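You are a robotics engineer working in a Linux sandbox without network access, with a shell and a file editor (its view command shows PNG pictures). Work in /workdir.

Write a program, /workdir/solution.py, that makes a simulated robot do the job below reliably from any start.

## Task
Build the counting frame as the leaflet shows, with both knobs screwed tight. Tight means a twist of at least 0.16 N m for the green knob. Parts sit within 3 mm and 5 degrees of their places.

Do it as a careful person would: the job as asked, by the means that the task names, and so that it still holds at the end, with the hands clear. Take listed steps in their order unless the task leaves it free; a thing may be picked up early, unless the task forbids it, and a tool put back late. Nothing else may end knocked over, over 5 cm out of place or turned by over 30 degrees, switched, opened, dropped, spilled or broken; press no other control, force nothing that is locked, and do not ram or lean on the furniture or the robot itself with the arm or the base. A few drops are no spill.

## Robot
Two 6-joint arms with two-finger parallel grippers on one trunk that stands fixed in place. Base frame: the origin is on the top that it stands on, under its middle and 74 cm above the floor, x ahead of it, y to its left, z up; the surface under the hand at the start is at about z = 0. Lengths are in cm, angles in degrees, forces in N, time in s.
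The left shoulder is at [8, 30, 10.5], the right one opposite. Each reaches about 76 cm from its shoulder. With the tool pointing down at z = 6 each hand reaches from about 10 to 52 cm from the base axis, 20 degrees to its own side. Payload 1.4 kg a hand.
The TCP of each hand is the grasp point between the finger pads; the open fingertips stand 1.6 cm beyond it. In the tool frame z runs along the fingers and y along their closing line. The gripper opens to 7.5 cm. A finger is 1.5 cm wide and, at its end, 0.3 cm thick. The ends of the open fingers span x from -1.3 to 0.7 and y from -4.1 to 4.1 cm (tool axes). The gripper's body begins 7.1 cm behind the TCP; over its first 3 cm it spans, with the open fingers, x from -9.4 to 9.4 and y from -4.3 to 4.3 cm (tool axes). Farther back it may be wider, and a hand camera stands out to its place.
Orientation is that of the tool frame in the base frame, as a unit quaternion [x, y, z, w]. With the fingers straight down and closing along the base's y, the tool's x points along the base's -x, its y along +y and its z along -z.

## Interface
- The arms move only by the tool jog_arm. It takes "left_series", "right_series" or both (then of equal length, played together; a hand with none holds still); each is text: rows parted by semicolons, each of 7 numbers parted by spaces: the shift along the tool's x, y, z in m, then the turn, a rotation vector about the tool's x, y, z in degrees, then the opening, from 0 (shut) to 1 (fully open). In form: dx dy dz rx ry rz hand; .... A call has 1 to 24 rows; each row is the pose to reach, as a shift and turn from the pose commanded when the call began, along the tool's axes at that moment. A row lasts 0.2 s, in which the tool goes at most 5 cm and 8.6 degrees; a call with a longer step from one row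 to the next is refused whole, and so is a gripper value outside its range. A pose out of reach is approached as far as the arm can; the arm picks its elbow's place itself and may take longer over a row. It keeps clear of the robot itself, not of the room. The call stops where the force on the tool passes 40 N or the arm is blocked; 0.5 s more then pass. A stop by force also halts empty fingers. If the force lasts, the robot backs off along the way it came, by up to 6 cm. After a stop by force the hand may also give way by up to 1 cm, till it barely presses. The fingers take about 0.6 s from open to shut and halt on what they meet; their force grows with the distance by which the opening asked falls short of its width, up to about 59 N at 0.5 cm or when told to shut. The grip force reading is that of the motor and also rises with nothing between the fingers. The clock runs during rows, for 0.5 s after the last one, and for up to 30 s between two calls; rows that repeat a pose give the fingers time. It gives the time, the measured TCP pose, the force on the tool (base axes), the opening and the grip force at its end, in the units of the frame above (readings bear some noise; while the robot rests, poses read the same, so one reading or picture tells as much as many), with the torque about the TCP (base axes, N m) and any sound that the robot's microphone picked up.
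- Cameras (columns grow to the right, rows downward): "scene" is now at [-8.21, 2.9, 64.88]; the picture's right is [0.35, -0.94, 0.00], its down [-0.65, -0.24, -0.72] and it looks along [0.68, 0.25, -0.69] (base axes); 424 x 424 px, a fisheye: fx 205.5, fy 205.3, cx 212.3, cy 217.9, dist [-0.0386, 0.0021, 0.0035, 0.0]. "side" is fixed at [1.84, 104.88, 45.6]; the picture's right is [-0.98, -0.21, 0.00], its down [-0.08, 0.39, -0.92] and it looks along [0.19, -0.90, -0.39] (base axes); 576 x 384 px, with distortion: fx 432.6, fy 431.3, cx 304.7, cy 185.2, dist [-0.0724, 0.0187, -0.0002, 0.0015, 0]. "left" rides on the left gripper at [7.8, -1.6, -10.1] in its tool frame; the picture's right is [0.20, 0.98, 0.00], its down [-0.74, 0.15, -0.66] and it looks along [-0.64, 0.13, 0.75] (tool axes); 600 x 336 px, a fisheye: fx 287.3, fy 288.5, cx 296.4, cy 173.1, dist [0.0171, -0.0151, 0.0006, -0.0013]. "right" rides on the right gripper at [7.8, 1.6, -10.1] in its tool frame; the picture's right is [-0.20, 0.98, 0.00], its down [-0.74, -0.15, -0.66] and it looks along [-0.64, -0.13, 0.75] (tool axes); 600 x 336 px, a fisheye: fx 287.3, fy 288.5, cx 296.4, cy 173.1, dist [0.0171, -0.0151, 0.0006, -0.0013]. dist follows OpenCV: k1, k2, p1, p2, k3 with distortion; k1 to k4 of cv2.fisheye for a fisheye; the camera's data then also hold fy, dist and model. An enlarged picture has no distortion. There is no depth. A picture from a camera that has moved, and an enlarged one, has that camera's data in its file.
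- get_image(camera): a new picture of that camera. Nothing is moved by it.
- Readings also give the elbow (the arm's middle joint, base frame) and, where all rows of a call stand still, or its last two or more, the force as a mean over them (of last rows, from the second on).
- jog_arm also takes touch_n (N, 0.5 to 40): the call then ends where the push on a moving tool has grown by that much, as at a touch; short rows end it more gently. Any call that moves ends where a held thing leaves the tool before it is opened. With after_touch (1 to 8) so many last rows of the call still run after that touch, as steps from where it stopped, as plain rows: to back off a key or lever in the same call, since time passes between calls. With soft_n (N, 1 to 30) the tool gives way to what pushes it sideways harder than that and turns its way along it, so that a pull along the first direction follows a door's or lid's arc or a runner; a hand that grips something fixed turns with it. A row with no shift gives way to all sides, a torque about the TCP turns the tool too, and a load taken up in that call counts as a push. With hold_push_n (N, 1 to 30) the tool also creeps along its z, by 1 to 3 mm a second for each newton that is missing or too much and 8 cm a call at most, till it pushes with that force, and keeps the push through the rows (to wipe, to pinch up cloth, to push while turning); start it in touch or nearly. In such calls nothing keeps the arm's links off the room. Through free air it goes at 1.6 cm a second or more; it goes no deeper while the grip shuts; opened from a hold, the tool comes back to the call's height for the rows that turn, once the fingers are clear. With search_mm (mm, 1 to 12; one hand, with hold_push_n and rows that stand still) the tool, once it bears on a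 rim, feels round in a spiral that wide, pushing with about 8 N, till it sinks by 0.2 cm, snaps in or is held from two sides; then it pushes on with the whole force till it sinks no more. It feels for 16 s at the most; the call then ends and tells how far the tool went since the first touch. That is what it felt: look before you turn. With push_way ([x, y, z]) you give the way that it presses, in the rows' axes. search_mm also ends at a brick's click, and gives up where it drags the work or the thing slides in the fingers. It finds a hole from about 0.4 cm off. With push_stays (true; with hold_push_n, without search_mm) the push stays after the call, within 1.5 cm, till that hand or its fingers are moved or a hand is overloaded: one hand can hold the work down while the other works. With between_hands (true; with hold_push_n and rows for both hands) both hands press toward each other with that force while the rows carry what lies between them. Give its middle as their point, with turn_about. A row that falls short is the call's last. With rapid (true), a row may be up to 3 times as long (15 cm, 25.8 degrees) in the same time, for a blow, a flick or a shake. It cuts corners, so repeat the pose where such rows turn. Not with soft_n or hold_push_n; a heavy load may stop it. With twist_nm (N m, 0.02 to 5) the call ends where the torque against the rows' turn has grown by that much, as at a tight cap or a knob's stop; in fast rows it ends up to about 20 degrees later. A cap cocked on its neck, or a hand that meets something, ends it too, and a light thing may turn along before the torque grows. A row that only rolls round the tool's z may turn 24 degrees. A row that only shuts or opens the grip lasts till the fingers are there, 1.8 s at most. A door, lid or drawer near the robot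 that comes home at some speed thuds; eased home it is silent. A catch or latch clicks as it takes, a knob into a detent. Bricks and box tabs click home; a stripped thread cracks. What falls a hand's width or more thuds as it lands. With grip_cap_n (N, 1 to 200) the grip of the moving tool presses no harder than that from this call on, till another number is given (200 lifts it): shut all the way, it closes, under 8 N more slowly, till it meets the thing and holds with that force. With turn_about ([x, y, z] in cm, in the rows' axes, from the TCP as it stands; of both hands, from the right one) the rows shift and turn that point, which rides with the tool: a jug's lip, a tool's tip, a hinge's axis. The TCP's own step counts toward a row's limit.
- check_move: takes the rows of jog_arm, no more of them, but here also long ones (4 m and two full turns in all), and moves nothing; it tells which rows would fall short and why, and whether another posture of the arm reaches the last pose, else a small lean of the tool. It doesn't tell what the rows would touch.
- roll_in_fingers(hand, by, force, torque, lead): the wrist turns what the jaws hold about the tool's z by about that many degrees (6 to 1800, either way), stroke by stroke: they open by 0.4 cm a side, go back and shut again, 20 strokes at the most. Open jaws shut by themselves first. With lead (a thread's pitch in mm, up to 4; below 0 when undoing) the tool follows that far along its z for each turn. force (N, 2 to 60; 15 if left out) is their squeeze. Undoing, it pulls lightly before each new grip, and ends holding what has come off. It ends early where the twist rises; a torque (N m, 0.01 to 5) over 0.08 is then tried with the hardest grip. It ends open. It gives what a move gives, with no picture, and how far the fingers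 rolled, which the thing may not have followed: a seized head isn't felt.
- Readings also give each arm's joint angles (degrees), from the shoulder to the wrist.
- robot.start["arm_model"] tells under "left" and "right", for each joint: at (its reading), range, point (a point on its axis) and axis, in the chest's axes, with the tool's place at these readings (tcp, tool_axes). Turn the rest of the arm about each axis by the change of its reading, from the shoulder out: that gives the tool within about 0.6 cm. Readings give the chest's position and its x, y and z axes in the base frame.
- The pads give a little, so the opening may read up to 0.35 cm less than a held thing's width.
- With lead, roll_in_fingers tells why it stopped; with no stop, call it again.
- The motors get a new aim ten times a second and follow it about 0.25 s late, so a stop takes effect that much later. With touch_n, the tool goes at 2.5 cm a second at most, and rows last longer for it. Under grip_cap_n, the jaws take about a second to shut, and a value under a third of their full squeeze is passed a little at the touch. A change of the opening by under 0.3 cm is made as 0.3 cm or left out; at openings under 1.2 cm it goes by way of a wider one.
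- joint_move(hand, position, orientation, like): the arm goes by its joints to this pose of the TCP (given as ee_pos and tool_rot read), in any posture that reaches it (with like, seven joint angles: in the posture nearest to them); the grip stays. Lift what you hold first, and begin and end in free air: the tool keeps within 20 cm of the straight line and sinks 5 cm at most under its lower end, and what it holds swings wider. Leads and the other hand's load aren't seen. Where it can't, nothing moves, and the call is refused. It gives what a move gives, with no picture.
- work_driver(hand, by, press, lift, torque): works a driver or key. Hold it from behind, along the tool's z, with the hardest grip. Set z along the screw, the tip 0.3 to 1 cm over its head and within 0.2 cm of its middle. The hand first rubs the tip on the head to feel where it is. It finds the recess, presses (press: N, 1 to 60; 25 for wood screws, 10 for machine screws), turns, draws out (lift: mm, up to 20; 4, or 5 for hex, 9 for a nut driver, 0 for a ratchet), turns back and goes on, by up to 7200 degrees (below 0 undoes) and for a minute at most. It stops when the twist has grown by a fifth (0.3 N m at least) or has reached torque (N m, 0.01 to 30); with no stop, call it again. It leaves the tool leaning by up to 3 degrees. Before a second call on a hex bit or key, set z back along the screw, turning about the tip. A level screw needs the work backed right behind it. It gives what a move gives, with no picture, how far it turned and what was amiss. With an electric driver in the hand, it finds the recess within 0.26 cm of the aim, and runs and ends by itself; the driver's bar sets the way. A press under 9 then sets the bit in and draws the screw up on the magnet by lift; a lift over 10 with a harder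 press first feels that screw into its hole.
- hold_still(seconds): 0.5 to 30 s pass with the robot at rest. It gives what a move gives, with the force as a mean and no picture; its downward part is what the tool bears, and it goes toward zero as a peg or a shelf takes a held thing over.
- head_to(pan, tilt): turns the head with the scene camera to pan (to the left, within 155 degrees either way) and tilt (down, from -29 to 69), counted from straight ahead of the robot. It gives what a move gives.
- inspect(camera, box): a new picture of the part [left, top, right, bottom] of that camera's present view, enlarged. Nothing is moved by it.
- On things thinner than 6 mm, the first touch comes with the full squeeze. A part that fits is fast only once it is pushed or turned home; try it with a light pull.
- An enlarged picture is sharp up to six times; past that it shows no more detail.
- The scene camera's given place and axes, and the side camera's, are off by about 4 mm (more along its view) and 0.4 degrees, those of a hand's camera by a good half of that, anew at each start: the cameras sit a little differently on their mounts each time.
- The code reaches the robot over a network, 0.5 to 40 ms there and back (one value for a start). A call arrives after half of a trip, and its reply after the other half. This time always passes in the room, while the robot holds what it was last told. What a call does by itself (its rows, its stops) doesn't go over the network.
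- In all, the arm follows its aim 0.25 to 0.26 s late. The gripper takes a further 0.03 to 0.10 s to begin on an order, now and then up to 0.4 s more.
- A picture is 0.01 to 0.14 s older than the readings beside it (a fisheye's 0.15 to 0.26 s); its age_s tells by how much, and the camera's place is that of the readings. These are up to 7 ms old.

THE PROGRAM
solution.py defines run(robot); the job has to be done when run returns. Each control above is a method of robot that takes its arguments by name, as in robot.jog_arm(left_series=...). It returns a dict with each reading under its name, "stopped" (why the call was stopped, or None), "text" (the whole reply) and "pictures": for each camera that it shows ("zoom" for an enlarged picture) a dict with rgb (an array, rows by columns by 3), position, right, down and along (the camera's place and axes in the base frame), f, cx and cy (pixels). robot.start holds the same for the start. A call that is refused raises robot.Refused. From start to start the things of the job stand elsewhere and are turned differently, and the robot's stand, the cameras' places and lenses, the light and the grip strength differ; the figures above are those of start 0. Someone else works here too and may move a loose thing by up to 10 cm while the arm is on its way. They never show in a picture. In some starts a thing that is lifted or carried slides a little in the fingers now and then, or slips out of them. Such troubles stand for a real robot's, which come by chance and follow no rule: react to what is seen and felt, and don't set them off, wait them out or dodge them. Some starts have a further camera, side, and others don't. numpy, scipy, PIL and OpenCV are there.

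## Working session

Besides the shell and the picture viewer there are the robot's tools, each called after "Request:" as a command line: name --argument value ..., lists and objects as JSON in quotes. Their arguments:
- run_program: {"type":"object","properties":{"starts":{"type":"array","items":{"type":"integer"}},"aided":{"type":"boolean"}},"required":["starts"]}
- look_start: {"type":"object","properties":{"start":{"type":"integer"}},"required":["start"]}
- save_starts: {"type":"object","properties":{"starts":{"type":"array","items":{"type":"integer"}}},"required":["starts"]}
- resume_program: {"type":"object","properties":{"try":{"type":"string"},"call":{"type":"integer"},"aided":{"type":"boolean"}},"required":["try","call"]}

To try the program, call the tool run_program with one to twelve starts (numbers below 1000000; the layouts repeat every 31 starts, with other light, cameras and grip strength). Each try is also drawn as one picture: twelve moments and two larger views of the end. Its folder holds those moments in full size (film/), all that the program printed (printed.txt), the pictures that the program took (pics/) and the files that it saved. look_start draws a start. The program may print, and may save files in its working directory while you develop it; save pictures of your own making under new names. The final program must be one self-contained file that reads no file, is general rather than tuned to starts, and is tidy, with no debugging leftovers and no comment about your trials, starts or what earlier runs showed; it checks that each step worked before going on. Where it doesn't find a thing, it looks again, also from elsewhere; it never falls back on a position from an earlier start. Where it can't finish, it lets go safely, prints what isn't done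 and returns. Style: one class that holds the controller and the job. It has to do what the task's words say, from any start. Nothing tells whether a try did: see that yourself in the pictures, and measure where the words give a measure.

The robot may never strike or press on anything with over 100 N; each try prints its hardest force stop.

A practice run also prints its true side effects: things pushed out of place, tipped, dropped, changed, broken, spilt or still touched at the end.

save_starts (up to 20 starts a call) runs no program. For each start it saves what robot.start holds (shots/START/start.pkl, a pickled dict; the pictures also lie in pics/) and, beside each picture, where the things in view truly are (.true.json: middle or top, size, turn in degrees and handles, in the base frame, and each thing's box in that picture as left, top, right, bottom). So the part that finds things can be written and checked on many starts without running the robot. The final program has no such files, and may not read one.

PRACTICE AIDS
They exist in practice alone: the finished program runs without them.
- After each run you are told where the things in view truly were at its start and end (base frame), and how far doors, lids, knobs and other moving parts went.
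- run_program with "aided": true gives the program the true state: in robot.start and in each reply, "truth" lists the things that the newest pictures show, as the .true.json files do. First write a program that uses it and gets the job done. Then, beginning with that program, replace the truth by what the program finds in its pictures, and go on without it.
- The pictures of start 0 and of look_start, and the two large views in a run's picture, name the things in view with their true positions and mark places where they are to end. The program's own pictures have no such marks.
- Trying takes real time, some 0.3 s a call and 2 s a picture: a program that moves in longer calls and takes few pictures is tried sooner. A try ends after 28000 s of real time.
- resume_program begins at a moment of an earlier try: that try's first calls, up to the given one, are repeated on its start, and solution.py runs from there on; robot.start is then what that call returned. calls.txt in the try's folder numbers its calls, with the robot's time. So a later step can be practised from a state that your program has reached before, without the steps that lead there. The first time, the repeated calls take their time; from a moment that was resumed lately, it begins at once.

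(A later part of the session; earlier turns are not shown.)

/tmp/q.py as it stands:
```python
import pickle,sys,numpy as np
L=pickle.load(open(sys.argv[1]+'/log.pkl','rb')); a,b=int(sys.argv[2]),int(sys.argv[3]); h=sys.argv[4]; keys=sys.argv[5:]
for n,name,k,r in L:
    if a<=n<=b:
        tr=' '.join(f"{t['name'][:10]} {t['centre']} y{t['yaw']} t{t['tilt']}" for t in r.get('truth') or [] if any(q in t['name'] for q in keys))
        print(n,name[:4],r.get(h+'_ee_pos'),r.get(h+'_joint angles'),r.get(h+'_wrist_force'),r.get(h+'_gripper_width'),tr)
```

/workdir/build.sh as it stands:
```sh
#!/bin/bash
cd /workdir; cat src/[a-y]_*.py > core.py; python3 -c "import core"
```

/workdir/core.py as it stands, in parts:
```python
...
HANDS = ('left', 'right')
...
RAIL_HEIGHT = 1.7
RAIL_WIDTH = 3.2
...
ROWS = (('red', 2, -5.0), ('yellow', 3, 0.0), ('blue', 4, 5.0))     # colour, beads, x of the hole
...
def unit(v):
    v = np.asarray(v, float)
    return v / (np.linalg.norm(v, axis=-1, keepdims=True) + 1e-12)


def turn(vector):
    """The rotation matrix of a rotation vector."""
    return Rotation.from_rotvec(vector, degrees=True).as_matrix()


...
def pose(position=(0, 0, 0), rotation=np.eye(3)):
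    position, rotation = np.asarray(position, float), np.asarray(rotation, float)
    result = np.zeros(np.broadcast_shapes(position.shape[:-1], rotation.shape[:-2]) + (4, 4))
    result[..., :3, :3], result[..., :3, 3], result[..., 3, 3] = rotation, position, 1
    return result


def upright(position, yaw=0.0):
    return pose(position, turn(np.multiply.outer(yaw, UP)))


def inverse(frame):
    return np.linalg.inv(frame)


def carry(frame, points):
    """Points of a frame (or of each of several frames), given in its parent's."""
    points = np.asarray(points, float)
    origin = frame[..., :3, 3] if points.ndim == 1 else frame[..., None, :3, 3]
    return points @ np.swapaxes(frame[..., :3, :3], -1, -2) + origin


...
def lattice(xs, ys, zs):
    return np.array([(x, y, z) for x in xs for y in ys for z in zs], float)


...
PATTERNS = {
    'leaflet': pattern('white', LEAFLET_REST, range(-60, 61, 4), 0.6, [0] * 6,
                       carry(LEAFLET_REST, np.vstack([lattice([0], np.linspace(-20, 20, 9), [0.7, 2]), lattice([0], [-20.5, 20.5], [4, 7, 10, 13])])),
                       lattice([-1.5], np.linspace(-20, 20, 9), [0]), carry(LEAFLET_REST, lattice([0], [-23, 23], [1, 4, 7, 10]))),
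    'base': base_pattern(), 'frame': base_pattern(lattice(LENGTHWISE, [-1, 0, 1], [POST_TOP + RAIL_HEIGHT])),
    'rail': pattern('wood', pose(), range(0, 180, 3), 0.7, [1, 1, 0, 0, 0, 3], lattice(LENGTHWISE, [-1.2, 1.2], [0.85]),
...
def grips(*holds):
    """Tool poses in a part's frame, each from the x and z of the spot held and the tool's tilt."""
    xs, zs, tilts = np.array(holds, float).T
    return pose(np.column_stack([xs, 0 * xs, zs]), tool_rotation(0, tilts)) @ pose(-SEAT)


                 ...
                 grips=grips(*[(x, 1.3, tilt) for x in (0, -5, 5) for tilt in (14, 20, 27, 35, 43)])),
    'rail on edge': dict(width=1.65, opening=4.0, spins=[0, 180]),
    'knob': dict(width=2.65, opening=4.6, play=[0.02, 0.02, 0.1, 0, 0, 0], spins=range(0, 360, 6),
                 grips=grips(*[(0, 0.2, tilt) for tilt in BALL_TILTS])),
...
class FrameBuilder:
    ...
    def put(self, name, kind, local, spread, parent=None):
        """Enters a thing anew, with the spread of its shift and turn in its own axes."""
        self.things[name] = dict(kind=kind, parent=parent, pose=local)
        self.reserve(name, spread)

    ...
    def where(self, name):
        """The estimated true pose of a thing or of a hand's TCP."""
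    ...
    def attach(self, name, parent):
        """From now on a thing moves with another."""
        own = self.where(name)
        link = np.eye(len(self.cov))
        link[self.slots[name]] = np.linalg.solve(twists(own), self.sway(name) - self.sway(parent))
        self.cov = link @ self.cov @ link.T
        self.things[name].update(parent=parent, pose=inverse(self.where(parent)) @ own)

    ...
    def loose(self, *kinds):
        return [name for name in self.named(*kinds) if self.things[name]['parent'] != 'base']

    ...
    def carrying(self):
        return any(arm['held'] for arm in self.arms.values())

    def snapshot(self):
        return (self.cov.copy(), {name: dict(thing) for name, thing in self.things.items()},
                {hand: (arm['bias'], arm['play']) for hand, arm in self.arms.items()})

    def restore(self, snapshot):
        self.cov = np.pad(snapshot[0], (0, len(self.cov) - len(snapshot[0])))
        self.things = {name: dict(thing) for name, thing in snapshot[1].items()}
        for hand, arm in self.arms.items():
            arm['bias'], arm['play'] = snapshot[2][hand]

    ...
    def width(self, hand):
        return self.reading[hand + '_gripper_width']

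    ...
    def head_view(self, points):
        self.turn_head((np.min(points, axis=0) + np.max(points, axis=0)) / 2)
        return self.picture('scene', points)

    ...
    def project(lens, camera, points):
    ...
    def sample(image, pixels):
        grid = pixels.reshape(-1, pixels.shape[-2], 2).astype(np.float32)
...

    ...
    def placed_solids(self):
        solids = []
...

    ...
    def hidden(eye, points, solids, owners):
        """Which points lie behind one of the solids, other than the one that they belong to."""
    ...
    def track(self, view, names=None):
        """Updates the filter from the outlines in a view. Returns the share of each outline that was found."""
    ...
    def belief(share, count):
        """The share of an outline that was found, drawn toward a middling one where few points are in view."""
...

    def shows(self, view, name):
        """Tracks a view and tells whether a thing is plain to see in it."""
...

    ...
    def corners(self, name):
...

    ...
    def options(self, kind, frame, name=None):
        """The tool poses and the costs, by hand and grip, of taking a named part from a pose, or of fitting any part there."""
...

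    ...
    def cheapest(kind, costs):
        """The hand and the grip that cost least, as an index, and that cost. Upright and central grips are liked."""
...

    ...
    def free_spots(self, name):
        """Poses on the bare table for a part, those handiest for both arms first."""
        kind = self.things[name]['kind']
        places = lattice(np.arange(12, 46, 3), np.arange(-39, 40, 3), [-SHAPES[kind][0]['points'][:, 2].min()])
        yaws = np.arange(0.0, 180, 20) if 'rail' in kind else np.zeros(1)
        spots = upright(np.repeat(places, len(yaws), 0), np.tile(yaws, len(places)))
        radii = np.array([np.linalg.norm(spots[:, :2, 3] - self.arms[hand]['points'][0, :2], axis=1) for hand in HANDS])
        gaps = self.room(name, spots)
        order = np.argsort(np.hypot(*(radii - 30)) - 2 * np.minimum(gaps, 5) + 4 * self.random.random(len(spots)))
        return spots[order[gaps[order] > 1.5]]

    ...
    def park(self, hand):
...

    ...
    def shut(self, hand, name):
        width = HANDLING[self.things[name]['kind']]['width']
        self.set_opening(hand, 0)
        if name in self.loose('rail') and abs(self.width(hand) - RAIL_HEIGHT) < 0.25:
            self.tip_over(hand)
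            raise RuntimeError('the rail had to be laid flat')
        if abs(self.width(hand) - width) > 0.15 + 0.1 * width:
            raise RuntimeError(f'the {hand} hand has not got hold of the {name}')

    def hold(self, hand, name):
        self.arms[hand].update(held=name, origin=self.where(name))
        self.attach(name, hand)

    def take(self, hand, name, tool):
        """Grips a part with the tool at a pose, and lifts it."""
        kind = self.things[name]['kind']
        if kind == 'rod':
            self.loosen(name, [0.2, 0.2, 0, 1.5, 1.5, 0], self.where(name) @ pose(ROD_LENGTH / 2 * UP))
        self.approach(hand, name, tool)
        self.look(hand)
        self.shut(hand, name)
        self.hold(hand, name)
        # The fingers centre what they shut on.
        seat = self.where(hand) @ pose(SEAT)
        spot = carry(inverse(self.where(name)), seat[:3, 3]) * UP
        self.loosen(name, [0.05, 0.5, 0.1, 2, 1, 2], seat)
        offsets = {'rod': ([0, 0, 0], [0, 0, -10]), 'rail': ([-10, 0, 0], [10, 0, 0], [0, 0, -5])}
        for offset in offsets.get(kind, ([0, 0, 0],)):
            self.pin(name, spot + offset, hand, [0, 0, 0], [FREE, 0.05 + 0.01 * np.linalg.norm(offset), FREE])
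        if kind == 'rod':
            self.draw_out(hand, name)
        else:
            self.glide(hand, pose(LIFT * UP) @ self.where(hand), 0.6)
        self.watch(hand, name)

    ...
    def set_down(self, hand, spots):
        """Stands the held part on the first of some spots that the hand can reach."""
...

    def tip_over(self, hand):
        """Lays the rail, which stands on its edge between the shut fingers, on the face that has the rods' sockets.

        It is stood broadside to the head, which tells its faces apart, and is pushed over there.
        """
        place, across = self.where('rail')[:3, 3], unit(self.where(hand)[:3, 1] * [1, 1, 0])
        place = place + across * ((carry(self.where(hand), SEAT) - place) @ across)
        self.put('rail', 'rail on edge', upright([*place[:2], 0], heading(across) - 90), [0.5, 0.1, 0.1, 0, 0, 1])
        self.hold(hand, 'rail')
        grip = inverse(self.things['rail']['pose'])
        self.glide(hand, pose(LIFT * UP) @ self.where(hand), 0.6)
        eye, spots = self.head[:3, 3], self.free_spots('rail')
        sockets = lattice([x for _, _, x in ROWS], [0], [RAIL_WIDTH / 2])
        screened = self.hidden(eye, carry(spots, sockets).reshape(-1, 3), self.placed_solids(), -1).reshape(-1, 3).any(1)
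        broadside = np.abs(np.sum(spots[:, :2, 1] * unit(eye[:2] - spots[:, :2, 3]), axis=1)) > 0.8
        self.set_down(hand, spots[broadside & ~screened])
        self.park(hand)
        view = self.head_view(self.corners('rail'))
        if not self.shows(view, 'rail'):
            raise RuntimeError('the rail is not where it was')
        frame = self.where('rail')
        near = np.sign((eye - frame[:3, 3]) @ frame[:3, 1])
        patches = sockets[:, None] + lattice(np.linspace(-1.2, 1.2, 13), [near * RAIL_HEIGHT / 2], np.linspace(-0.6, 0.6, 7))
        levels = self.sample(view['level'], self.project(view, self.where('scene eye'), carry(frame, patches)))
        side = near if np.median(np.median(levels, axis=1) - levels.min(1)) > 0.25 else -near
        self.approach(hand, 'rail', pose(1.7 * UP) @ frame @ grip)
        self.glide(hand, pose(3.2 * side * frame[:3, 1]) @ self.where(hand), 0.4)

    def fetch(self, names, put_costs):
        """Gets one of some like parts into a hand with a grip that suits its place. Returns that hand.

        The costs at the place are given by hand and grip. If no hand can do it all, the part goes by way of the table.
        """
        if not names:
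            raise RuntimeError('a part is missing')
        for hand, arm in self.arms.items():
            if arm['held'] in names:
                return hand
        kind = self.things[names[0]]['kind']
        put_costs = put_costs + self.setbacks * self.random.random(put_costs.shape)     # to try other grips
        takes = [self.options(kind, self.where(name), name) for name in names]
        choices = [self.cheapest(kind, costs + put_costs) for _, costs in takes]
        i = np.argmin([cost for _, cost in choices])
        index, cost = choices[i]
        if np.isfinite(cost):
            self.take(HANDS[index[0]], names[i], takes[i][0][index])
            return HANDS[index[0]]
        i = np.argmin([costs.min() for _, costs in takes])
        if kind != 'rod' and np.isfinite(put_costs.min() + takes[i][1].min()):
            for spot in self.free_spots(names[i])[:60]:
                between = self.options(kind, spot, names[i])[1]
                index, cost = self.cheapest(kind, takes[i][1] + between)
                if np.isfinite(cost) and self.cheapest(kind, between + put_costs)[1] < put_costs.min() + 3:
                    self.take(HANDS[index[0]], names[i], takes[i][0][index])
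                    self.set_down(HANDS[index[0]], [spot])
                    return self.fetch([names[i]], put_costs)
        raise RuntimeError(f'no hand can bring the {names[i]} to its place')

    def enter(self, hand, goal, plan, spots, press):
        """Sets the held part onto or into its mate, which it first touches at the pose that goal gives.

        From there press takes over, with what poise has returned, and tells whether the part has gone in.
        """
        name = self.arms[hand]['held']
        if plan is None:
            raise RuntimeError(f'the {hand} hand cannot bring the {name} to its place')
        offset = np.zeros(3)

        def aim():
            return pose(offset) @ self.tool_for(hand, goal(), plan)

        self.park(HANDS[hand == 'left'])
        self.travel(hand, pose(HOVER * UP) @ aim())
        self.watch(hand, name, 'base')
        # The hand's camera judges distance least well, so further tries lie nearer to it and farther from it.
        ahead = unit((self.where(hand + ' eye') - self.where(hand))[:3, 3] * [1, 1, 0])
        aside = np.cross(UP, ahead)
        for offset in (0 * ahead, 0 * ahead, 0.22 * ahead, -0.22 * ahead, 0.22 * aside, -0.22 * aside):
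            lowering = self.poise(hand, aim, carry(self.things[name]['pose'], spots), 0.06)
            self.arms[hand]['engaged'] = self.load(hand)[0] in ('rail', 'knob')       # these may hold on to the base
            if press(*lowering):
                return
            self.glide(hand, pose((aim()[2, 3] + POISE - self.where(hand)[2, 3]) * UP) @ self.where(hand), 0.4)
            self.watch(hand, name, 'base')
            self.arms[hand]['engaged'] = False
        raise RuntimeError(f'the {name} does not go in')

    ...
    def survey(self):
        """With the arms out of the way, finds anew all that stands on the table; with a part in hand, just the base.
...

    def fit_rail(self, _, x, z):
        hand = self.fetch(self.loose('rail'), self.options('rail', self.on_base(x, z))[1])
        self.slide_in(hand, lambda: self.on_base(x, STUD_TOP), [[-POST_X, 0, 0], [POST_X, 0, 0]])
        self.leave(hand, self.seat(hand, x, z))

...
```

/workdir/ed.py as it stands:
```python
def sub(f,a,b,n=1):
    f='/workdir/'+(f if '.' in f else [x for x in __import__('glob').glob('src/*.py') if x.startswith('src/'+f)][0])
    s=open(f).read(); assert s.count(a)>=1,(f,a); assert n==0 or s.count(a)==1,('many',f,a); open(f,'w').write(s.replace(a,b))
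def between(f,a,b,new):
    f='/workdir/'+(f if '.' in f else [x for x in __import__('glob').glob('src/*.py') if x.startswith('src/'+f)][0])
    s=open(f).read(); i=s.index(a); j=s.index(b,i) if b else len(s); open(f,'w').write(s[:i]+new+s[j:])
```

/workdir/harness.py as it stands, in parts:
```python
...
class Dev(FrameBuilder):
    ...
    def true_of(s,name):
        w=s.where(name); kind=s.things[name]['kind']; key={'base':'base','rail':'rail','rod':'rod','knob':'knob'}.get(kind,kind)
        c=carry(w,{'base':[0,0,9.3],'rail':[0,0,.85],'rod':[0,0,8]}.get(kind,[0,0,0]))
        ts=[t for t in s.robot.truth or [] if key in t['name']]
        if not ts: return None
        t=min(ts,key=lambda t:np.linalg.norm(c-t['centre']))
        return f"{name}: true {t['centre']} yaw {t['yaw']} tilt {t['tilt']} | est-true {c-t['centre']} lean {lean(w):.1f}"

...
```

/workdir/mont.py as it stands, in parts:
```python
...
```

```bash
cd /workdir; grep -v "^     [a-z]* [0-9]: true\|see scene f[0-9]* $" runs/046_start142/log.txt | cut -c1-190 | head -120 | grep -v "see scene"
```

```text
== fit_rail('rail', 0.0, 15.8) real 358: call 508 t=0
APPROACH left rail [37.46  0.11  2.11] tilt 14
  [511] travel left [-0.22 -0.43  0.09] rot [-0.4 -0.3 -0.5] [ 44.  30.  79.  58.  80. -40.] 4.4
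  [512] confirm left ('rail',) 0.58/153 | 0.57/157 [-0.03 -0.01  0.  ] 
  [513] glide [-0.06 -0.22  0.09] rot [-0.5 -0.4 -0.5] F [0.8, 0.0, 2.3]
  [514] confirm left ('rail',) 0.54/169 | 0.56/163 [-0.01 -0.01 -0.  ] 
  [515] glide [ 0.08 -0.2   0.12] rot [-0.3 -0.2 -0.4] F [0.3, 0.2, 2.9]
  [516] settle x1 0.20 -> 0.12
  [516] at rail: true [37.1, 4.8, 1.8] yaw 93.0 tilt 132 | est-true [ 0.12 -0.16 -0.95] lean 0.0
  [517] see left f287 base:0.57/181 [ 0.  0. -0.] rail:0.56/183 [-0.  0. -0.]
  [519] glide [ 0.04  0.04 -0.05] rot [0.3 0.3 0. ] F [1.0, 0.5, -4.3]
  [521] travel left [-0.09  0.07 -1.48] rot [1.2 0.5 0. ] [ 79.  57.  38.  70.  84. -17.] 6.6
  [522] confirm left ('rail',) 0.51/116 | 0.51/132 [ 0.  -0.   0.1] 
  [523] glide [-0.15 -0.08  0.42] rot [-0.6 -0.2 -0.2] F [2.1, -13.2, 2.5]
  [525] glide [ 0.14 -0.04  0.37] rot [-0.3 -0.2 -0.2] F [-0.2, 1.3, -2.9]
  [526] see left f287 rail:0.55/159 [ 0.18 -0.25  0.01]
  [529] travel left  [-140.   14.   62.   77.   90.    4.] 5.2
  [533] shows scene rail [  0.76 279.  ]
APPROACH left rail [ 17.01 -19.5    3.89] tilt 14
  [536] travel left [-0.43 -0.58  0.  ] rot [-1.   0.2 -0.8] [ 79.  53.  34.  75.  84. -18.] 4.5
  [537] confirm left ('rail',) 0.69/132 | 0.70/133 [-0. -0.  0.] 
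  [538] glide [-0.03 -0.02  0.09] rot [-0.5 -0.2 -0.2] F [-0.7, 1.7, -3.5]
  [539] confirm left ('rail',) 0.60/154 | 0.60/153 [0. 0. 0.] 
  [540] glide [-0.   -0.23  0.05] rot [-0.8 -0.3 -0. ] F [-0.8, -1.7, 2.8]
  [541] settle x1 0.23 -> 0.09
  [542] nod short 0.17 F [-0.9, 2.8, 1.6] 
  [542] at 
  [543] !! None ['the left upper arm leant on something, up to 14 N']
  [543] glide [-0.24 -0.25  1.91] rot [-2.1  0.1 -0.4] F [-5.3, 19.5, -2.1]
Setback: the rail had to be laid flat.
  [544] !! None ['the left upper arm leant on something, up to 15 N']
  [546] travel left  [-140.   15.   62.   77.   90.    3.] 7.0
  [557] shows scene rail [  0.2 248. ]
SURVEY wanting []
     base: true [23.0, 3.4, 9.3] yaw 11.0 tilt 0 | est-true [ 0.26 -0.06 -0.  ] lean 0.0
     rail: true [18.6, -15.1, 1.6] yaw 87.0 tilt 90 | est-true [ 0.27 -0.05 -0.75] lean 0.0
== fit_rail('rail', 0.0, 15.8) real 419: call 557 t=943.0
APPROACH right rail [ 18.84 -15.87   1.89] tilt 35
  [559] travel right [0.2 0.  0.2] rot [ 0.1 -0.8  0.2] [ 23. -34. 146.  52.  59. -61.] 4.1
  [560] confirm right ('rail',) 0.34/136 | 0.39/137 [-0.06  0.01 -0.  ] 
  [561] glide [-0.1   0.07 -0.05] rot [0.1 0.4 0.1] F [1.1, -0.7, 2.8]
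  [562] confirm right ('rail',) 0.45/166 | 0.45/166 [0.04 0.01 0.  ] 
  [563] glide [0.01 0.07 0.1 ] rot [ 0.   0.1 -0.1] F [2.1, -2.4, 2.8]
  [563] at rail: true [18.6, -15.1, 1.6] yaw 87.0 tilt 90 | est-true [ 0.25 -0.03 -0.75] lean 0.0
  [564] see right f287 base:0.11/37 [0.02 0.   0.  ] rail:0.16/194 [0.03 0.   0.  ] rod 1:0.19/18
  [566] glide [-0.2  -0.13 -0.04] rot [-0.3  0.5 -0.1] F [0.2, -0.8, -4.7]
  [568] travel right [-0.33 -0.1   1.03] rot [ 0.2 -0.7  0.6] [ 46.  48.  53.  59.  61. -51.] 9.3
  [569] confirm right ('rail',) 0.50/174 | 0.49/175 [ 0.24 -0.13 -0.4 ] 
  [570] glide [-0.08  0.08  0.03] rot [ 0.  -0.1  0.2] F [0.0, -1.4, 1.6]
  [572] glide [-0.13 -0.22  0.04] rot [-0.5  0.2  0. ] F [2.5, 3.2, -1.1]
  [573] see right f287 base:0.32/168 [-0.02 -0.01  0.  ] rail:0.33/170 [ 0.23  0.04 -0.01]
  [576] travel right  [-140.   14.   61.   82.   90.   -1.] 5.2
  [577] shows scene rail [  0.72 240.  ]
APPROACH right rail [39.25 11.28  3.55] tilt 35
  [580] travel right [-0.1   0.29  1.8 ] rot [ 1.5 -1.9  0.7] [ 43.  44.  53.  62.  60. -54.] 4.5
  [581] confirm right ('rail',) 0.35/117 | 0.35/117 [-0.03 -0.01  0.01] 
  [582] glide [-0.02  0.05  0.27] rot [ 0.4 -0.1 -0. ] F [-0.5, -2.5, 2.6]
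  [583] confirm right ('rail',) 0.25/147 | 0.26/147 [-0.  0. -0.] 
  [584] confirm scene ('rail',) 0.70/209 + 0.25/146 | 0.70/209 + 0.25/147 | 0.70/209 + 0.25/147 [-0.01 -0.    0.  ] 
  [585] glide [-0.06  0.11  0.03] rot [ 0.3  0.1 -0.2] F [1.1, 0.0, 2.4]
  [585] at 
  [586] glide [0.26 0.21 0.74] rot [ 0.7 -0.7  0.2] F [-0.3, 1.1, 2.0]
Setback: the rail had to be laid flat.
  [587] glide [ 0.25 -0.16  0.35] rot [ 0.1 -0.6 -0.1] F [0.9, 1.5, -3.3]
  [590] travel right  [-140.   14.   61.   83.   90.   -1.] 4.1
  [598] shows scene rail [  0.19 248.  ]
SURVEY wanting []
     base: true [23.0, 3.4, 9.3] yaw 11.0 tilt 0 | est-true [ 0.23 -0.07 -0.  ] lean 0.0
     rail: true [40.8, 12.4, 1.6] yaw 100.0 tilt 90 | est-true [ 0.82  0.09 -0.75] lean 0.0
== fit_rail('rail', 0.0, 15.8) real 479: call 598 t=1037.8
APPROACH right rail [41.76 11.71  1.79] tilt 43
  [601] travel right [-0.3   0.41  1.01] rot [ 0.7 -1.2  0.8] [ 39.  46.  60.  51.  52. -55.] 5.0
  [602] confirm right ('rail',) 0.00/128 | 0.20/122 [-0.84 -0.16 -0.  ] MOVED rail
  [603] confirm scene ('rail',) 0.40/245 + 0.00/128 | 0.40/245 + 0.00/123 | 0.40/245 + 0.00/123 [-0.03 -0.04  0.  ] 
Setback: the rail is not where it was.
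  [604] glide [ 0.13 -0.06  0.17] rot [-0.1 -0.4  0.1] F [0.6, 0.7, -2.6]
  [607] travel right  [-140.   14.   61.   82.   90.   -1.] 4.2
  [615] shows scene rail [  0.2 248. ]
SURVEY wanting []
     base: true [23.0, 3.4, 9.3] yaw 11.0 tilt 0 | est-true [ 0.24 -0.08 -0.  ] lean 0.0
     rail: true [40.8, 12.4, 1.6] yaw 100.0 tilt 90 | est-true [ 0.83 -0.07 -0.75] lean 0.0
== fit_rail('rail', 0.0, 15.8) real 499: call 615 t=1075.8
APPROACH right rail [41.78 11.55  1.79] tilt 43
  [618] travel right [0.19 0.04 0.25] rot [ 0.3 -0.8  0. ] [ 38.  46.  60.  51.  52. -55.] 6.5
  [619] confirm right ('rail',) 0.01/137 | 0.16/127 [-0.91 -0.17 -0.  ] MOVED rail
  [620] confirm scene ('rail',) 0.41/245 + 0.01/138 | 0.43/245 + 0.00/136 | 0.43/245 + 0.00/136 [-0.04  0.01 -0.  ] 
Setback: the rail is not where it was.
  [621] glide [ 0.27 -0.08  0.45] rot [ 0.1 -0.6  0. ] F [-1.3, -0.3, -2.6]
  [624] travel right  [-140.   14.   61.   84.   90.   -1.] 3.9
  [632] shows scene rail [  0.2 248. ]
```

```bash
cd /workdir; python3 /tmp/q.py runs/046_start142 577 590 right rail | cut -c1-200; python3 /tmp/q.py runs/046_start142 533 546 left rail | cut -c1-200;  python3 mont.py 3 500 runs/046_start142/ov_0533_scene.jpg runs/046_start142/ov_0577_scene.jpg runs/046_start142/ov_0583_right.jpg
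```

```text
577 insp None None None None top rail [38.9, 12.0, 1.6] y100.0 t90
578 jog_ [30.48, -66.37, 24.7] [-59.0, 31.7, 0.0, 36.1, 84.7, 76.1, -24.4] [-2.8, 8.2, -7.2] 3.98 top rail [38.9, 12.0, 1.6] y100.0 t90
579 jog_ [51.65, -6.14, 23.08] [22.3, 46.2, 0.0, 18.9, 81.5, 62.9, -47.1] [-4.5, -0.2, -1.7] 3.98 top rail [38.9, 12.0, 1.6] y100.0 t90
580 jog_ [39.93, 8.79, 9.02] [42.9, 44.4, 0.0, 53.4, 61.9, 59.7, -53.5] [2.5, 2.5, 2.3] 3.98 top rail [38.9, 12.0, 1.6] y100.0 t90
581 get_ None None None None top rail [38.9, 12.0, 1.6] y100.0 t90
582 jog_ [39.69, 9.99, 5.61] [44.0, 47.9, 0.0, 54.8, 57.9, 59.8, -51.3] [-0.5, -2.5, 2.6] 3.98 top rail [38.9, 12.0, 1.6] y100.0 t90
583 get_ None None None None top rail [38.9, 12.0, 1.6] y100.0 t90
584 insp None None None None top rail [38.9, 12.0, 1.6] y100.0 t90
585 jog_ [39.31, 11.26, 3.69] [45.3, 50.0, 0.0, 55.3, 54.8, 60.2, -49.8] [1.1, 0.0, 2.4] 3.98 top rail [38.9, 12.0, 1.6] y100.0 t90
586 jog_ [42.69, 12.01, 4.38] [43.2, 61.9, 0.0, 31.7, 66.7, 59.4, -52.2] [-0.3, 1.1, 2.0] 3.98 top rail [40.8, 12.5, 1.6] y100.0 t88
587 jog_ [43.26, 10.08, 7.12] [41.3, 59.7, 0.0, 29.4, 71.8, 59.1, -54.3] [0.9, 1.5, -3.3] 3.98 top rail [40.8, 12.4, 1.6] y100.0 t90
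588 jog_ [47.38, -49.14, 19.31] [-28.7, 36.4, 0.0, 41.1, 81.3, 71.1, -33.3] [7.2, -4.7, 3.6] 3.98 top rail [40.8, 12.4, 1.6] y100.0 t90
589 jog_ [-7.84, -65.16, 23.49] [-112.6, 19.3, 0.0, 56.0, 82.9, 85.1, -9.0] [-3.2, -6.4, 5.3] 3.98 top rail [40.8, 12.4, 1.6] y100.0 t90
590 jog_ [-21.2, -52.7, 24.2] [-140.2, 14.5, 0.0, 60.6, 83.4, 89.6, -1.2] [-4.4, -4.8, 3.2] 3.98 top rail [40.8, 12.4, 1.6] y100.0 t90
533 insp None None None None top rail [17.7, -14.9, 1.6] y79.0 t90
534 jog_ [35.82, 60.37, 20.76] [-45.9, 28.3, 0.0, 49.9, 79.0, 87.5, -6.0] [-5.9, -5.3, -5.5] 3.97 top rail [17.7, -14.9, 1.6] y79.0 t90
535 jog_ [37.44, -4.97, 15.78] [47.7, 43.6, 0.0, 36.0, 81.4, 85.2, -14.9] [-3.7, 3.8, -3.6] 3.97 top rail [17.7, -14.9, 1.6] y79.0 t90
536 jog_ [15.31, -19.84, 9.3] [79.0, 53.2, 0.0, 34.1, 74.9, 84.0, -18.2] [-1.8, 9.3, -2.6] 3.97 top rail [17.7, -14.9, 1.6] y79.0 t90
537 get_ None None None None top rail [17.7, -14.9, 1.6] y79.0 t90
538 jog_ [15.58, -19.93, 6.99] [78.9, 52.1, 0.0, 41.3, 69.2, 84.5, -17.8] [-0.7, 1.7, -3.5] 3.97 top rail [17.7, -14.9, 1.6] y79.0 t90
539 get_ None None None None top rail [17.7, -14.9, 1.6] y79.0 t90
540 jog_ [15.66, -20.65, 5.09] [78.9, 53.2, 0.0, 43.7, 65.2, 84.7, -17.5] [-0.8, -1.7, 2.8] 3.97 top rail [17.7, -14.9, 1.6] y79.0 t90
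541 jog_ [15.66, -20.57, 5.64] [79.0, 53.1, 0.0, 42.8, 66.3, 84.8, -17.4] [-2.0, 7.4, -3.4] 3.97 top rail [17.7, -14.9, 1.6] y79.0 t90
542 jog_ [15.62, -20.52, 5.06] [79.0, 53.8, 0.0, 42.8, 66.2, 84.8, -17.3] [-0.9, 2.8, 1.6] 3.97 top rail [17.7, -14.9, 1.6] y79.0 t90
543 jog_ [18.57, -21.3, 6.93] [75.8, 59.7, 0.0, 27.3, 74.2, 83.4, -20.7] [-5.3, 19.5, -2.1] 3.97 top rail [18.6, -15.1, 1.6] y87.0 t90
544 jog_ [52.04, 28.07, 18.7] [2.2, 37.9, 0.0, 39.4, 80.1, 86.0, -12.7] [10.5, 0.4, 5.9] 3.97 top rail [18.6, -15.1, 1.6] y87.0 t90
545 jog_ [6.01, 70.95, 22.74] [-90.2, 22.6, 0.0, 54.2, 77.8, 88.8, -2.4] [-0.5, 7.7, 5.3] 3.97 top rail [18.6, -15.1, 1.6] y87.0 t90
546 jog_ [-22.99, 54.71, 24.35] [-139.8, 14.5, 0.0, 61.7, 76.6, 90.4, 3.5] [-5.3, 5.3, 5.8] 3.97 top rail [18.6, -15.1, 1.6] y87.0 t90
```

View /tmp/a.png

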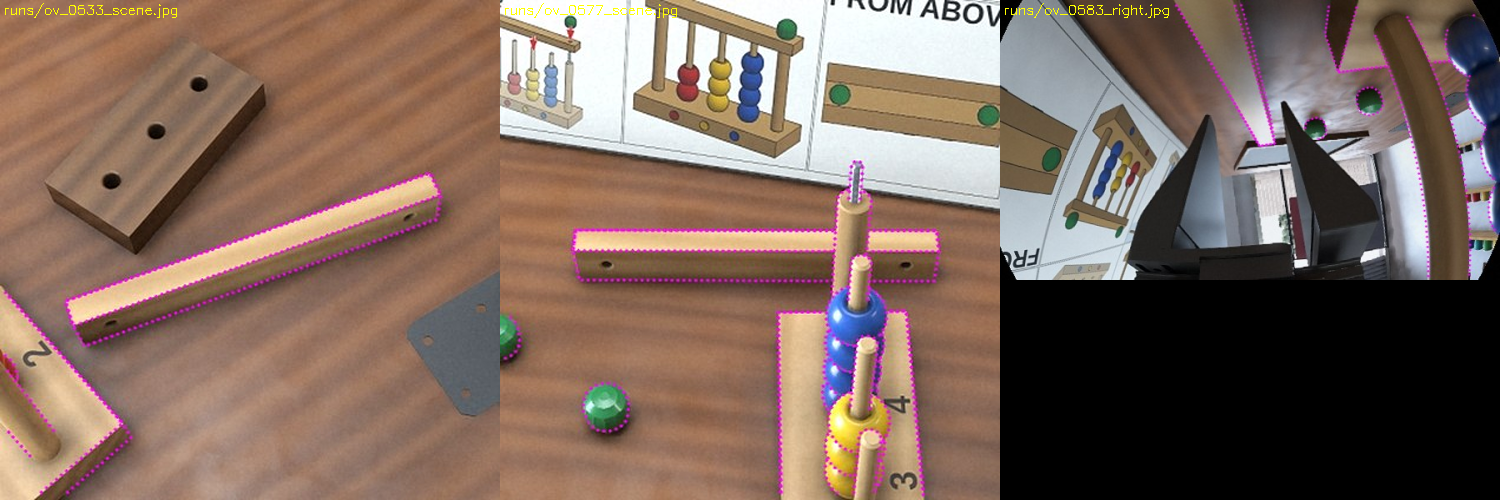

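```bash
cd /workdir; cat > /tmp/e.py <<'E'
from ed import *
sub('f',"""        if name in self.loose('rail') and abs(self.width(hand) - RAIL_HEIGHT) < 0.25:
            self.tip_over(hand)
            raise RuntimeError('the rail had to be laid flat')
""","")
sub('f',"""    def hold(self, hand, name):
        self.arms[hand].update(held=name, origin=self.where(name))
        self.attach(name, hand)

""","")
sub('f',"""        self.hold(hand, name)
""","""        self.arms[hand].update(held=name, origin=self.where(name))
        self.attach(name, hand)
""")
sub('a',"    'rail on edge': dict(width=1.65, opening=4.0, spins=[0, 180]),\n","""    'rail on edge': dict(width=1.65, opening=3.4, spins=[0], grips=np.vstack([
        upright([0, 0, 0], azimuth) @ grips(*[(x, 2.5, tilt) for x in (0, -5, 5) for tilt in (14, 27)]) for azimuth in (0, 180)])),
""")
sub('f',"""        yaws = np.arange(0.0, 180, 20) if 'rail' in kind else np.zeros(1)""","""        yaws = np.arange(0.0, {'rail': 180, 'rail on edge': 360}.get(kind, 20), 20)""")
between('f',"    def tip_over(self","    def fetch(self",'''    def move(self, name, spots, suits=lambda costs: True):
        """Takes a part to the first spot that a hand can bring it to, and at which the costs of gripping it suit."""
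        kind = self.things[name]['kind']
        tools, takes = self.options(kind, self.where(name), name)
        for spot in spots[:60]:
            costs = self.options(kind, spot, name)[1]
            index, cost = self.cheapest(kind, takes + costs)
            if np.isfinite(cost) and suits(costs):
                self.take(HANDS[index[0]], name, tools[index])
                self.set_down(HANDS[index[0]], [spot])
                return
        raise RuntimeError(f'no hand can move the {name}')

''')
between('f',"        i = np.argmin([costs.min() for _, costs in takes])","    def enter(self",'''        i = np.argmin([costs.min() for _, costs in takes])
        if kind == 'rod' or not np.isfinite(put_costs.min() + takes[i][1].min()):
            raise RuntimeError(f'no hand can bring the {names[i]} to its place')
        self.move(names[i], self.free_spots(names[i]), lambda costs: self.cheapest(kind, costs + put_costs)[1] < put_costs.min() + 3)
        return self.fetch([names[i]], put_costs)

''')
sub('h',"""    def fit_rail(self, _, x, z):
""",'''    def stands_on_edge(self):
        """Tells whether the loose rail looks, to the head, as if it stood on its edge. If so, it is entered like that."""
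        view, before, beliefs = self.head_view(self.corners('rail')), self.snapshot(), []
        for kind in ('rail', 'rail on edge'):
            self.restore(before)
            self.put('rail', kind, self.where('rail'), PATTERNS['rail']['spread'])
            beliefs.append(self.belief(*self.track(view).get('rail', (0, 0))))
        if beliefs[1] > beliefs[0] + 0.08:
            return True
        self.restore(before)
        return False

    def lay_flat(self):
        """Lays the rail over from its edge onto the face that has the rods' sockets, which the head has to make out."""
        eye, sockets = self.head[:3, 3], lattice([x for _, _, x in ROWS], [0], [RAIL_WIDTH / 2])

        def in_view(frames):
            solids = [found for found in self.placed_solids() if found[0] != 'rail']
            screened = self.hidden(eye, carry(frames, sockets).reshape(-1, 3), solids, -1).reshape(-1, 3).any(1)
            return ~screened & (np.abs(np.sum(frames[:, :3, 1] * unit(eye - frames[:, :3, 3]), axis=1)) > 0.3)

        if not in_view(self.where('rail')[None])[0]:
            spots = self.free_spots('rail')
            self.move('rail', spots[in_view(spots)], lambda costs: costs.min() < 3)
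            for hand in HANDS:
                self.park(hand)
        view = self.head_view(self.corners('rail'))
        if not self.shows(view, 'rail'):
            raise RuntimeError('the rail is not where it was')
        near = np.sign(carry(inverse(self.where('rail')), eye)[1])
        patches = sockets[:, None] + lattice(np.linspace(-1.2, 1.2, 13), [near * RAIL_HEIGHT / 2], np.linspace(-0.6, 0.6, 7))
        levels = self.sample(view['level'], self.project(view, self.where('scene eye'), carry(self.where('rail'), patches)))
        side = near if np.median(np.median(levels, axis=1) - levels.min(1)) > 0.25 else -near
        leaning = pose([0, -side * 1.6, 0.6], turn([-45 * side, 0, 0]))
        self.move('rail', self.free_spots('rail') @ leaning, lambda costs: costs.min() < 3)

    def fit_rail(self, _, x, z):
        if self.setbacks and self.loose('rail') and not self.carrying() and self.stands_on_edge():
            self.lay_flat()
            self.survey()
''')
E
PYTHONPATH=. python3 /tmp/e.py && ./build.sh; sed -n '/def set_down/,/def put_back/p' core.py; cat kin.py | head -70
```

```text
    def set_down(self, hand, spots):
        """Stands the held part on the first of some spots that the hand can reach."""
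        name = self.arms[hand]['held']
        for spot in spots[:60]:
            plan = self.best_put(hand, spot, LIFT)
            if plan is not None:
                break
        else:
            raise RuntimeError(f'there is no place to set the {name} down')
        self.travel(hand, pose(LIFT * UP) @ plan)
        self.watch(hand, name)
        self.glide(hand, self.tool_for(hand, pose(-0.1 * UP) @ spot, plan), 0.4)
        self.release(hand)
        frame = self.where(name)
        self.put(name, self.things[name]['kind'], upright([*frame[:2, 3], spot[2, 3]], heading(frame[:3, 0])),
                 [0.3, 0.3, 0.03, 0, 0, 1])
        self.back_off(hand)
        self.look(hand)

    def put_back(self, hand):
"""planning-only rehearsal on made-up layouts"""
import sys,glob,pickle,time,io,contextlib
from core import *
import core
np.set_printoptions(precision=1,suppress=True,linewidth=170)
class Rb:
    class Refused(Exception): pass
class K(FrameBuilder):
    def setw(s,hand,w):
        s.reading[hand+'_gripper_width']=w
        for kind,side in(('finger+',.5),('finger-',-.5)): s.things[f'{hand} {kind}']['pose']=pose([0,side*w,0])
    def seta(s,hand,a):
        arm=s.arms[hand]; arm['angles']=np.clip(a-arm['bias']-arm['play'],arm['low']-JOINT_MARGIN+.5,arm['high']+JOINT_MARGIN-.5)
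        if arm['opening']>0: s.setw(hand,arm['opening'])
    def follow(s,hand,path,ease=False,push=0,**k):
        s.seta(hand,np.reshape(path,(-1,6))[-1]); s.reading[hand+'_torque']=[0,0,.12+(.3 if any(t>2160 and x not in s.tight for x,t in s.turned.items()) else 0)]
    def set_opening(s,hand,o):
        s.arms[hand]['opening']=o
        if o>0: s.setw(hand,o)
    def shut(s,hand,name): s.arms[hand]['opening']=0; s.setw(hand,HANDLING[s.things[name]['kind']]['width'])
    def settle(s,hand,posture,points,within): s.seta(hand,np.where(SHOULDER,s.true_angles(hand),posture))
    def nod(s,hand,angle): s.seta(hand,np.where(SHOULDER,angle,s.true_angles(hand))); return 0
    def picture(s,*a): return None
    head_view=look=peer=picture
    def watch(s,hand,*names):
        n=s.arms[hand]['held']
        if n and names==(n,):
            r=s.random.normal(size=6)*[.2,0,.2,0,2,0]; seat=pose(SEAT); s.things[n]['pose']=seat@pose(r[:3],turn(r[3:]))@inverse(seat)@s.things[n]['pose']
    def shows(s,*a): return True
    def rods_risen(s,v): return False
    def survey(s):
        for h in HANDS: s.park(h)
    def tighten(s,x): s.turned[x]=max(s.turned[x],1900); super().tighten(x)
    def shift_base(s,handle,frames,hand,grip):
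        print('shift',hand,frames[-1][:2,3]-frames[0][:2,3],round((heading(frames[-1][:3,0])-heading(frames[0][:3,0])+180)%360-180)); super().shift_base(handle,frames,hand,grip)
    def set_down(s,hand,spots): print('down',s.arms[hand]['held']); super().set_down(hand,spots)
def firsts():
    seen={}
    for d in sorted(glob.glob('runs/0[34][0-9]_start*'),reverse=True):
        n=int(d.split('start')[1])%31
        cks=sorted(glob.glob(d+'/ck_*.pkl'),key=lambda f:int(f.split('_')[-1][:-4]))
        if n in seen or not cks or int(cks[0].split('_')[-1][:-4])>80: continue
        seen[n]=cks[0]
    return [seen[k] for k in sorted(seen)]
def loadk(f):
    b=K.__new__(K); b.__dict__.update(pickle.load(open(f,'rb'))); b.turned={-9.8:0,9.8:0}; b.setbacks=0; b.robot=Rb; b.reading=dict(b.reading)
    for a in b.arms.values(): a.setdefault('snags',[]); a.setdefault('engaged',False)
    return b
def make(seed):
    F=firsts(); r=np.random.default_rng(seed)
    while True:
        b=loadk(F[r.integers(len(F))])
        if b.wanting() or 'tray' not in b.things or 'holder' not in b.things: continue
        groups=[['base'],['holder']+b.named('rod'),['tray']+b.named(*COLOURS),['rail'],['knob 1'],['knob 2']]
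        ok=True
        for g in groups[:3][::-1]+groups[3:]:
            p0={n:b.things[n]['pose'] for n in g}; c=p0[g[0]][:3,3]*[1,1,0]
            for t in range(60):
                d=np.append(r.uniform(-1,1,2)*(8 if len(g)==1 else 5),0); yaw=r.uniform(-180,180) if g==['base'] else r.uniform(-25,25)
                M=upright(c+d,yaw)@pose(-c); at=c+d
                for n in g: b.things[n]['pose']=M@p0[n]
                lim={'base':([10,-18],[31,25]),'holder':([27,-42],[48,6]),'tray':([24,13],[35,55]),'rail':([28,-38],[43,34])}.get(g[0],([9,-48],[52,25]))
                if np.any(at[:2]<lim[0]) or np.any(at[:2]>lim[1]): continue
                others={n:b.things.pop(n) for n in g[1:]}
                gap=b.room(g[0],b.where(g[0])[None])[0]; b.things.update(others)
                if gap>(1.2 if g==['base'] else 2): break
            else:
                for n in g: b.things[n]['pose']=p0[n]
        b.random=np.random.default_rng(0); return b
if __name__=='__main__':
```

```bash
cd /workdir; cat > /tmp/e.py <<'E'
from ed import *
sub('h',"pose([0, -side * 1.6, 0.6]","pose([0, -2.2 * side, 0.6]")
sub('f',"offsets.get(kind, ([0, 0, 0],))","offsets.get(kind.split()[0], ([0, 0, 0],))")
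sub('harness.py',"key={'base':'base','rail':'rail',","key={'base':'base','rail':'rail','rail on edge':'rail',")
sub('harness.py',"{'base':[0,0,9.3],'rail':[0,0,.85],","{'base':[0,0,9.3],'rail':[0,0,.85],'rail on edge':[0,0,1.6],")
E
PYTHONPATH=. python3 /tmp/e.py && ./build.sh
```

```text
(no output)
```

Request:
resume_program --try "045_start142" --call 508 --aided true

```text
start 142: the program ran to its end; ended at 1075 s after 131 calls; force stops 0; side effects: none; picture: runs/047_start142/film.png
truly, at the start (base frame, cm): counting frame base middle [23.1, 3.3, 9.3], turned 11.0 degrees; wooden rod middle [27.0, -9.5, 8.5], turned -67.0 degrees; wooden rod middle [28.8, -13.7, 8.5], turned -67.0 degrees; wooden rod middle [30.5, -17.8, 8.5], turned -67.0 degrees; red wooden bead middle [28.9, 45.7, 1.8], turned -98.0 degrees; red wooden bead middle [21.7, 40.2, 1.8], turned -98.0 degrees; yellow wooden bead middle [23.4, 52.9, 1.8], turned -98.0 degrees; yellow wooden bead middle [34.4, 38.5, 1.8], turned -98.0 degrees; yellow wooden bead middle [29.7, 52.1, 1.8], turned -98.0 degrees; blue wooden bead middle [22.5, 46.6, 1.8], turned -98.0 degrees; blue wooden bead middle [28.0, 39.4, 1.8], turned -98.0 degrees; blue wooden bead middle [36.1, 51.2, 1.8], turned -98.0 degrees; blue wooden bead middle [35.2, 44.9, 1.8], turned -98.0 degrees; top rail middle [42.2, 4.8, 0.9], turned 93.0 degrees; green knob middle [29.8, 26.9, 1.2], turned -77.0 degrees; green knob middle [26.1, 18.7, 1.2], turned -106.0 degrees
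truly, at the end (base frame, cm): counting frame base middle [23.1, 3.4, 9.3], turned 11.0 degrees; wooden rod middle [28.0, 4.3, 8.7], turned -52.0 degrees; red wooden bead middle [18.2, 2.4, 4.1], turned 141.0 degrees; red wooden bead middle [18.1, 2.4, 6.7], turned 110.0 degrees; yellow wooden bead middle [23.2, 3.4, 6.7], turned 140.0 degrees; yellow wooden bead middle [23.2, 3.3, 9.3], turned -152.0 degrees; yellow wooden bead middle [23.2, 3.3, 4.1], turned 172.0 degrees; blue wooden bead middle [28.1, 4.3, 11.9], turned 174.0 degrees; blue wooden bead middle [28.0, 4.3, 4.1], turned -173.0 degrees; blue wooden bead middle [28.1, 4.3, 9.3], turned -157.0 degrees; blue wooden bead middle [28.0, 4.2, 6.7], turned -158.0 degrees; top rail middle [23.1, 3.4, 16.7], turned 11.0 degrees; green knob middle [29.8, 26.9, 1.2], turned -77.0 degrees; green knob middle [26.1, 18.7, 1.2], turned -106.0 degrees
Setback: the left hand has not got hold of the rail. [fit_rail('rail', 0.0, 15.8) @508]
The counting frame is built. [fit_rail('rail', 0.0, 15.8) @535]
real time 171 calls 639 t 1072.4 [fit_rail('rail', 0.0, 15.8) @535]
```

```bash
cd /workdir; grep -v "^     [a-z]* [0-9]: true\|see scene f[0-9]* $" runs/047_start142/log.txt | cut -c1-200 | grep  "rail\|APPROACH\|travel" | grep -v "confirm\|nod" | head -60
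```

```text
== fit_rail('rail', 0.0, 15.8) real 0: call 508 t=0
  [509] see scene f1013 base:0.84/241 [-0.01 -0.01 -0.  ] rail:0.44/242 [-0.32 -0.09  0.  ]
  [509] see scene f1013 base:0.84/241 [-0.01 -0.01 -0.  ] rail:0.50/225 [-0.69  0.1   0.  ]
APPROACH left rail [37.46  0.11  2.11] tilt 14
  [512] travel left [-0.27 -0.37  0.03] rot [-0.4 -0.2 -0.4] [ 44.  30.  79.  58.  80. -39.] 4.1
  [520] at rail: true [37.1, 4.8, 1.8] yaw 93.0 tilt 132 | est-true [ 0.12 -0.16 -0.95] lean 0.0
  [521] see left f287 base:0.56/181 [ 0.  0. -0.] rail:0.54/183 [-0.01  0.    0.  ]
Setback: the left hand has not got hold of the rail.
  [527] travel left  [-140.   14.   62.   76.   90.    4.] 3.6
  [535] see scene f721 base:0.73/247 [ 0.01 -0.01  0.  ] rail:0.22/247 [ 0.05 -0.2   0.06]
  [535] shows scene rail [  0.22 247.  ]
  [535] see scene f597 rail:0.46/156 [-0.28 -0.36 -0.  ]
  [535] see scene f206 base:0.51/97 [ 0. -0. -0.] rail:0.46/69 [0.11 0.11 0.  ]
  [535] see scene f443 base:0.69/187 [ 0.    0.01 -0.  ] rail:0.45/121 [-0.09  0.08  0.  ]
  [535] see scene f597 base:0.73/212 [-0.    0.01 -0.  ] rail:0.46/155 [-0.01  0.05  0.  ]
  [535] see scene f544 rail:0.48/15 [-0.    0.01  0.  ]
     rail: true [37.1, 4.5, 1.6] yaw 92.0 tilt 90 | est-true [ 0.63  0.19 -0.75] lean 0.0
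== fit_rail('rail', 0.0, 15.8) real 28: call 535 t=889.4
  [536] see scene f1013 base:0.80/233 [-0.01 -0.    0.  ] rail:0.47/247 [-0.02 -0.24 -0.  ]
  [536] see scene f1013 base:0.80/233 [-0.01 -0.01  0.  ] rail:0.70/227 [-0.42 -0.27 -0.  ]
APPROACH right rail [37.52 -1.21  3.19] tilt 27
  [538] travel right [0.11 0.05 0.12] rot [ 0.1 -0.2  0.3] [ 36.  25.  86.  55.  67. -55.] 3.3
  [543] at rail: true [37.1, 4.5, 1.6] yaw 92.0 tilt 90 | est-true [ 0.22 -0.08 -0.  ] lean 0.0
  [544] see right f287 base:0.20/124 [-0. -0.  0.] rail:0.38/186 [ 0. -0. -0.]
  [547] taken: width 1.67 grip [-3.38  0.05  5.64] rail: true [37.1, 4.3, 4.5] yaw 92.0 tilt 89 | est-true [ 0.28 -0.04 -0.03] lean 1.1
  [549] travel right [-0.   -0.05  0.05] rot [-0.5 -0.1 -0.1] [ 12. -28. 139.  70.  63. -88.] 7.5
  [558] see right f287 base:0.17/69 [ 0. -0.  0.] rail:0.22/169 [-0.05  0.03 -0.  ] rod 1:0.11/24
  [560] travel right  [-140.   14.   61.   83.   90.   -1.] 2.9
  [561] see scene f1128 base:0.91/32 [ 0.   -0.01 -0.  ] rail:0.69/322 [ 0.07  0.03 -0.  ]
  [561] shows scene rail [  0.69 322.  ]
APPROACH right rail [ 19.02 -23.3    3.31] tilt 14
  [563] travel right [0.2  0.05 0.19] rot [ 0.1 -0.2  0.1] [ 23. -27. 135.  72.  76. -78.] 2.9
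  [567] at rail: true [17.9, -17.8, 1.6] yaw 100.0 tilt 90 | est-true [ 0.16 -0.12 -0.01] lean 0.0
  [568] see right f287 base:0.07/43 [-0.  0.  0.] rail:0.31/222 [ 0.  0. -0.]
  [571] taken: width 1.67 grip [-4.5  -0.03  4.72] rail: true [17.8, -18.0, 4.8] yaw 100.0 tilt 89 | est-true [0.14 0.06 0.02] lean 0.1
  [573] travel right [-0.01 -0.23 -0.3 ] rot [-1.2  0.7 -0.4] [ 35. -22. 150.  25.  53.  31.] 5.6
  [578] see right f287 base:0.47/177 [ 0.   -0.01 -0.  ] rail:0.08/127 [-0.06  0.31  0.01]
  [580] travel right  [-140.   14.   61.   83.   90.   -1.] 2.7
  [591] see scene f730 base:0.75/247 [ 0.02 -0.03  0.  ] rail:0.24/250 [ 0.06 -0.23  0.07]
  [591] shows scene rail [  0.24 250.  ]
  [591] see scene f444 rail:0.93/151 [0.19 0.14 0.  ]
  [591] see scene f206 base:0.49/97 [-0. -0.  0.] rail:0.62/82 [ 0.24  0.12 -0.  ]
  [591] see scene f370 rail:0.88/14 [ 0.04 -0.01  0.  ]
  [591] see scene f444 base:0.73/187 [0.01 0.01 0.  ] rail:0.93/151 [-0.26 -0.1  -0.  ]
  [591] see scene f603 base:0.81/213 [ 0.01  0.01 -0.  ] rail:0.96/136 [ 0.   -0.02 -0.  ]
     rail: true [20.8, -5.4, 0.9] yaw 19.0 tilt 0 | est-true [ 0.22 -0.07 -0.05] lean 0.0
APPROACH right rail [20.34 -5.7   1.89] tilt 35
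  [593] travel right [-0.03  0.22  0.03] rot [ 0.3  0.4 -0.2] [ 71. -13. 134.  38. 116.  47.] 3.6
  [598] at rail: true [20.8, -5.4, 0.9] yaw 19.0 tilt 0 | est-true [ 0.24 -0.09 -0.05] lean 0.0
  [599] see right f287 base:0.42/174 [-0. -0.  0.] rail:0.87/186 [-0.   -0.01  0.  ]
  [602] taken: width 3.16 grip [0.56 0.01 1.89] rail: true [20.7, -5.5, 4.0] yaw 19.0 tilt 1 | est-true [ 0.26 -0.1  -0.02] lean 0.7
  [603] travel right [-0.19 -0.09 -0.13] rot [-0.2  1.   0. ] [ 69.  13.  68.  80. 117.  52.] 3.3
  [619] poised rail: true [22.9, 3.1, 20.5] yaw 12.0 tilt 2 | est-true [ 0.27 -0.05 -0.  ] lean 1.6 | base  est-true [ 0.24 -0.14 -0.  ] lean 0.0
  [627] see right f287 base:0.83/26 [ 0.01  0.04 -0.  ] rail:0.57/148 [0.02 0.04 0.03]
  [627] shows right rail [  0.57 148.  ]
  done rail: true [23.1, 3.4, 16.7] yaw 11.0 tilt 0 | est-true [ 0.25 -0.1  -0.02] lean 0.0
  [631] travel right  [-140.   14.   62.   81.   90.   -1.] 3.2
  [639] see scene f723 base:0.77/248 [-0.02 -0.05 -0.  ] rail:0.50/249 [-0.03 -0.05 -0.01]
  [639] see scene f723 base:0.78/242 [ 0.01 -0.   -0.  ] knob 1:0.00/25 rail:0.51/235 [ 0.01  0.   -0.  ]
  [639] see scene f206 base:0.46/75 [0. 0. 0.] rail:0.45/80 [-0.  0.  0.]
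```

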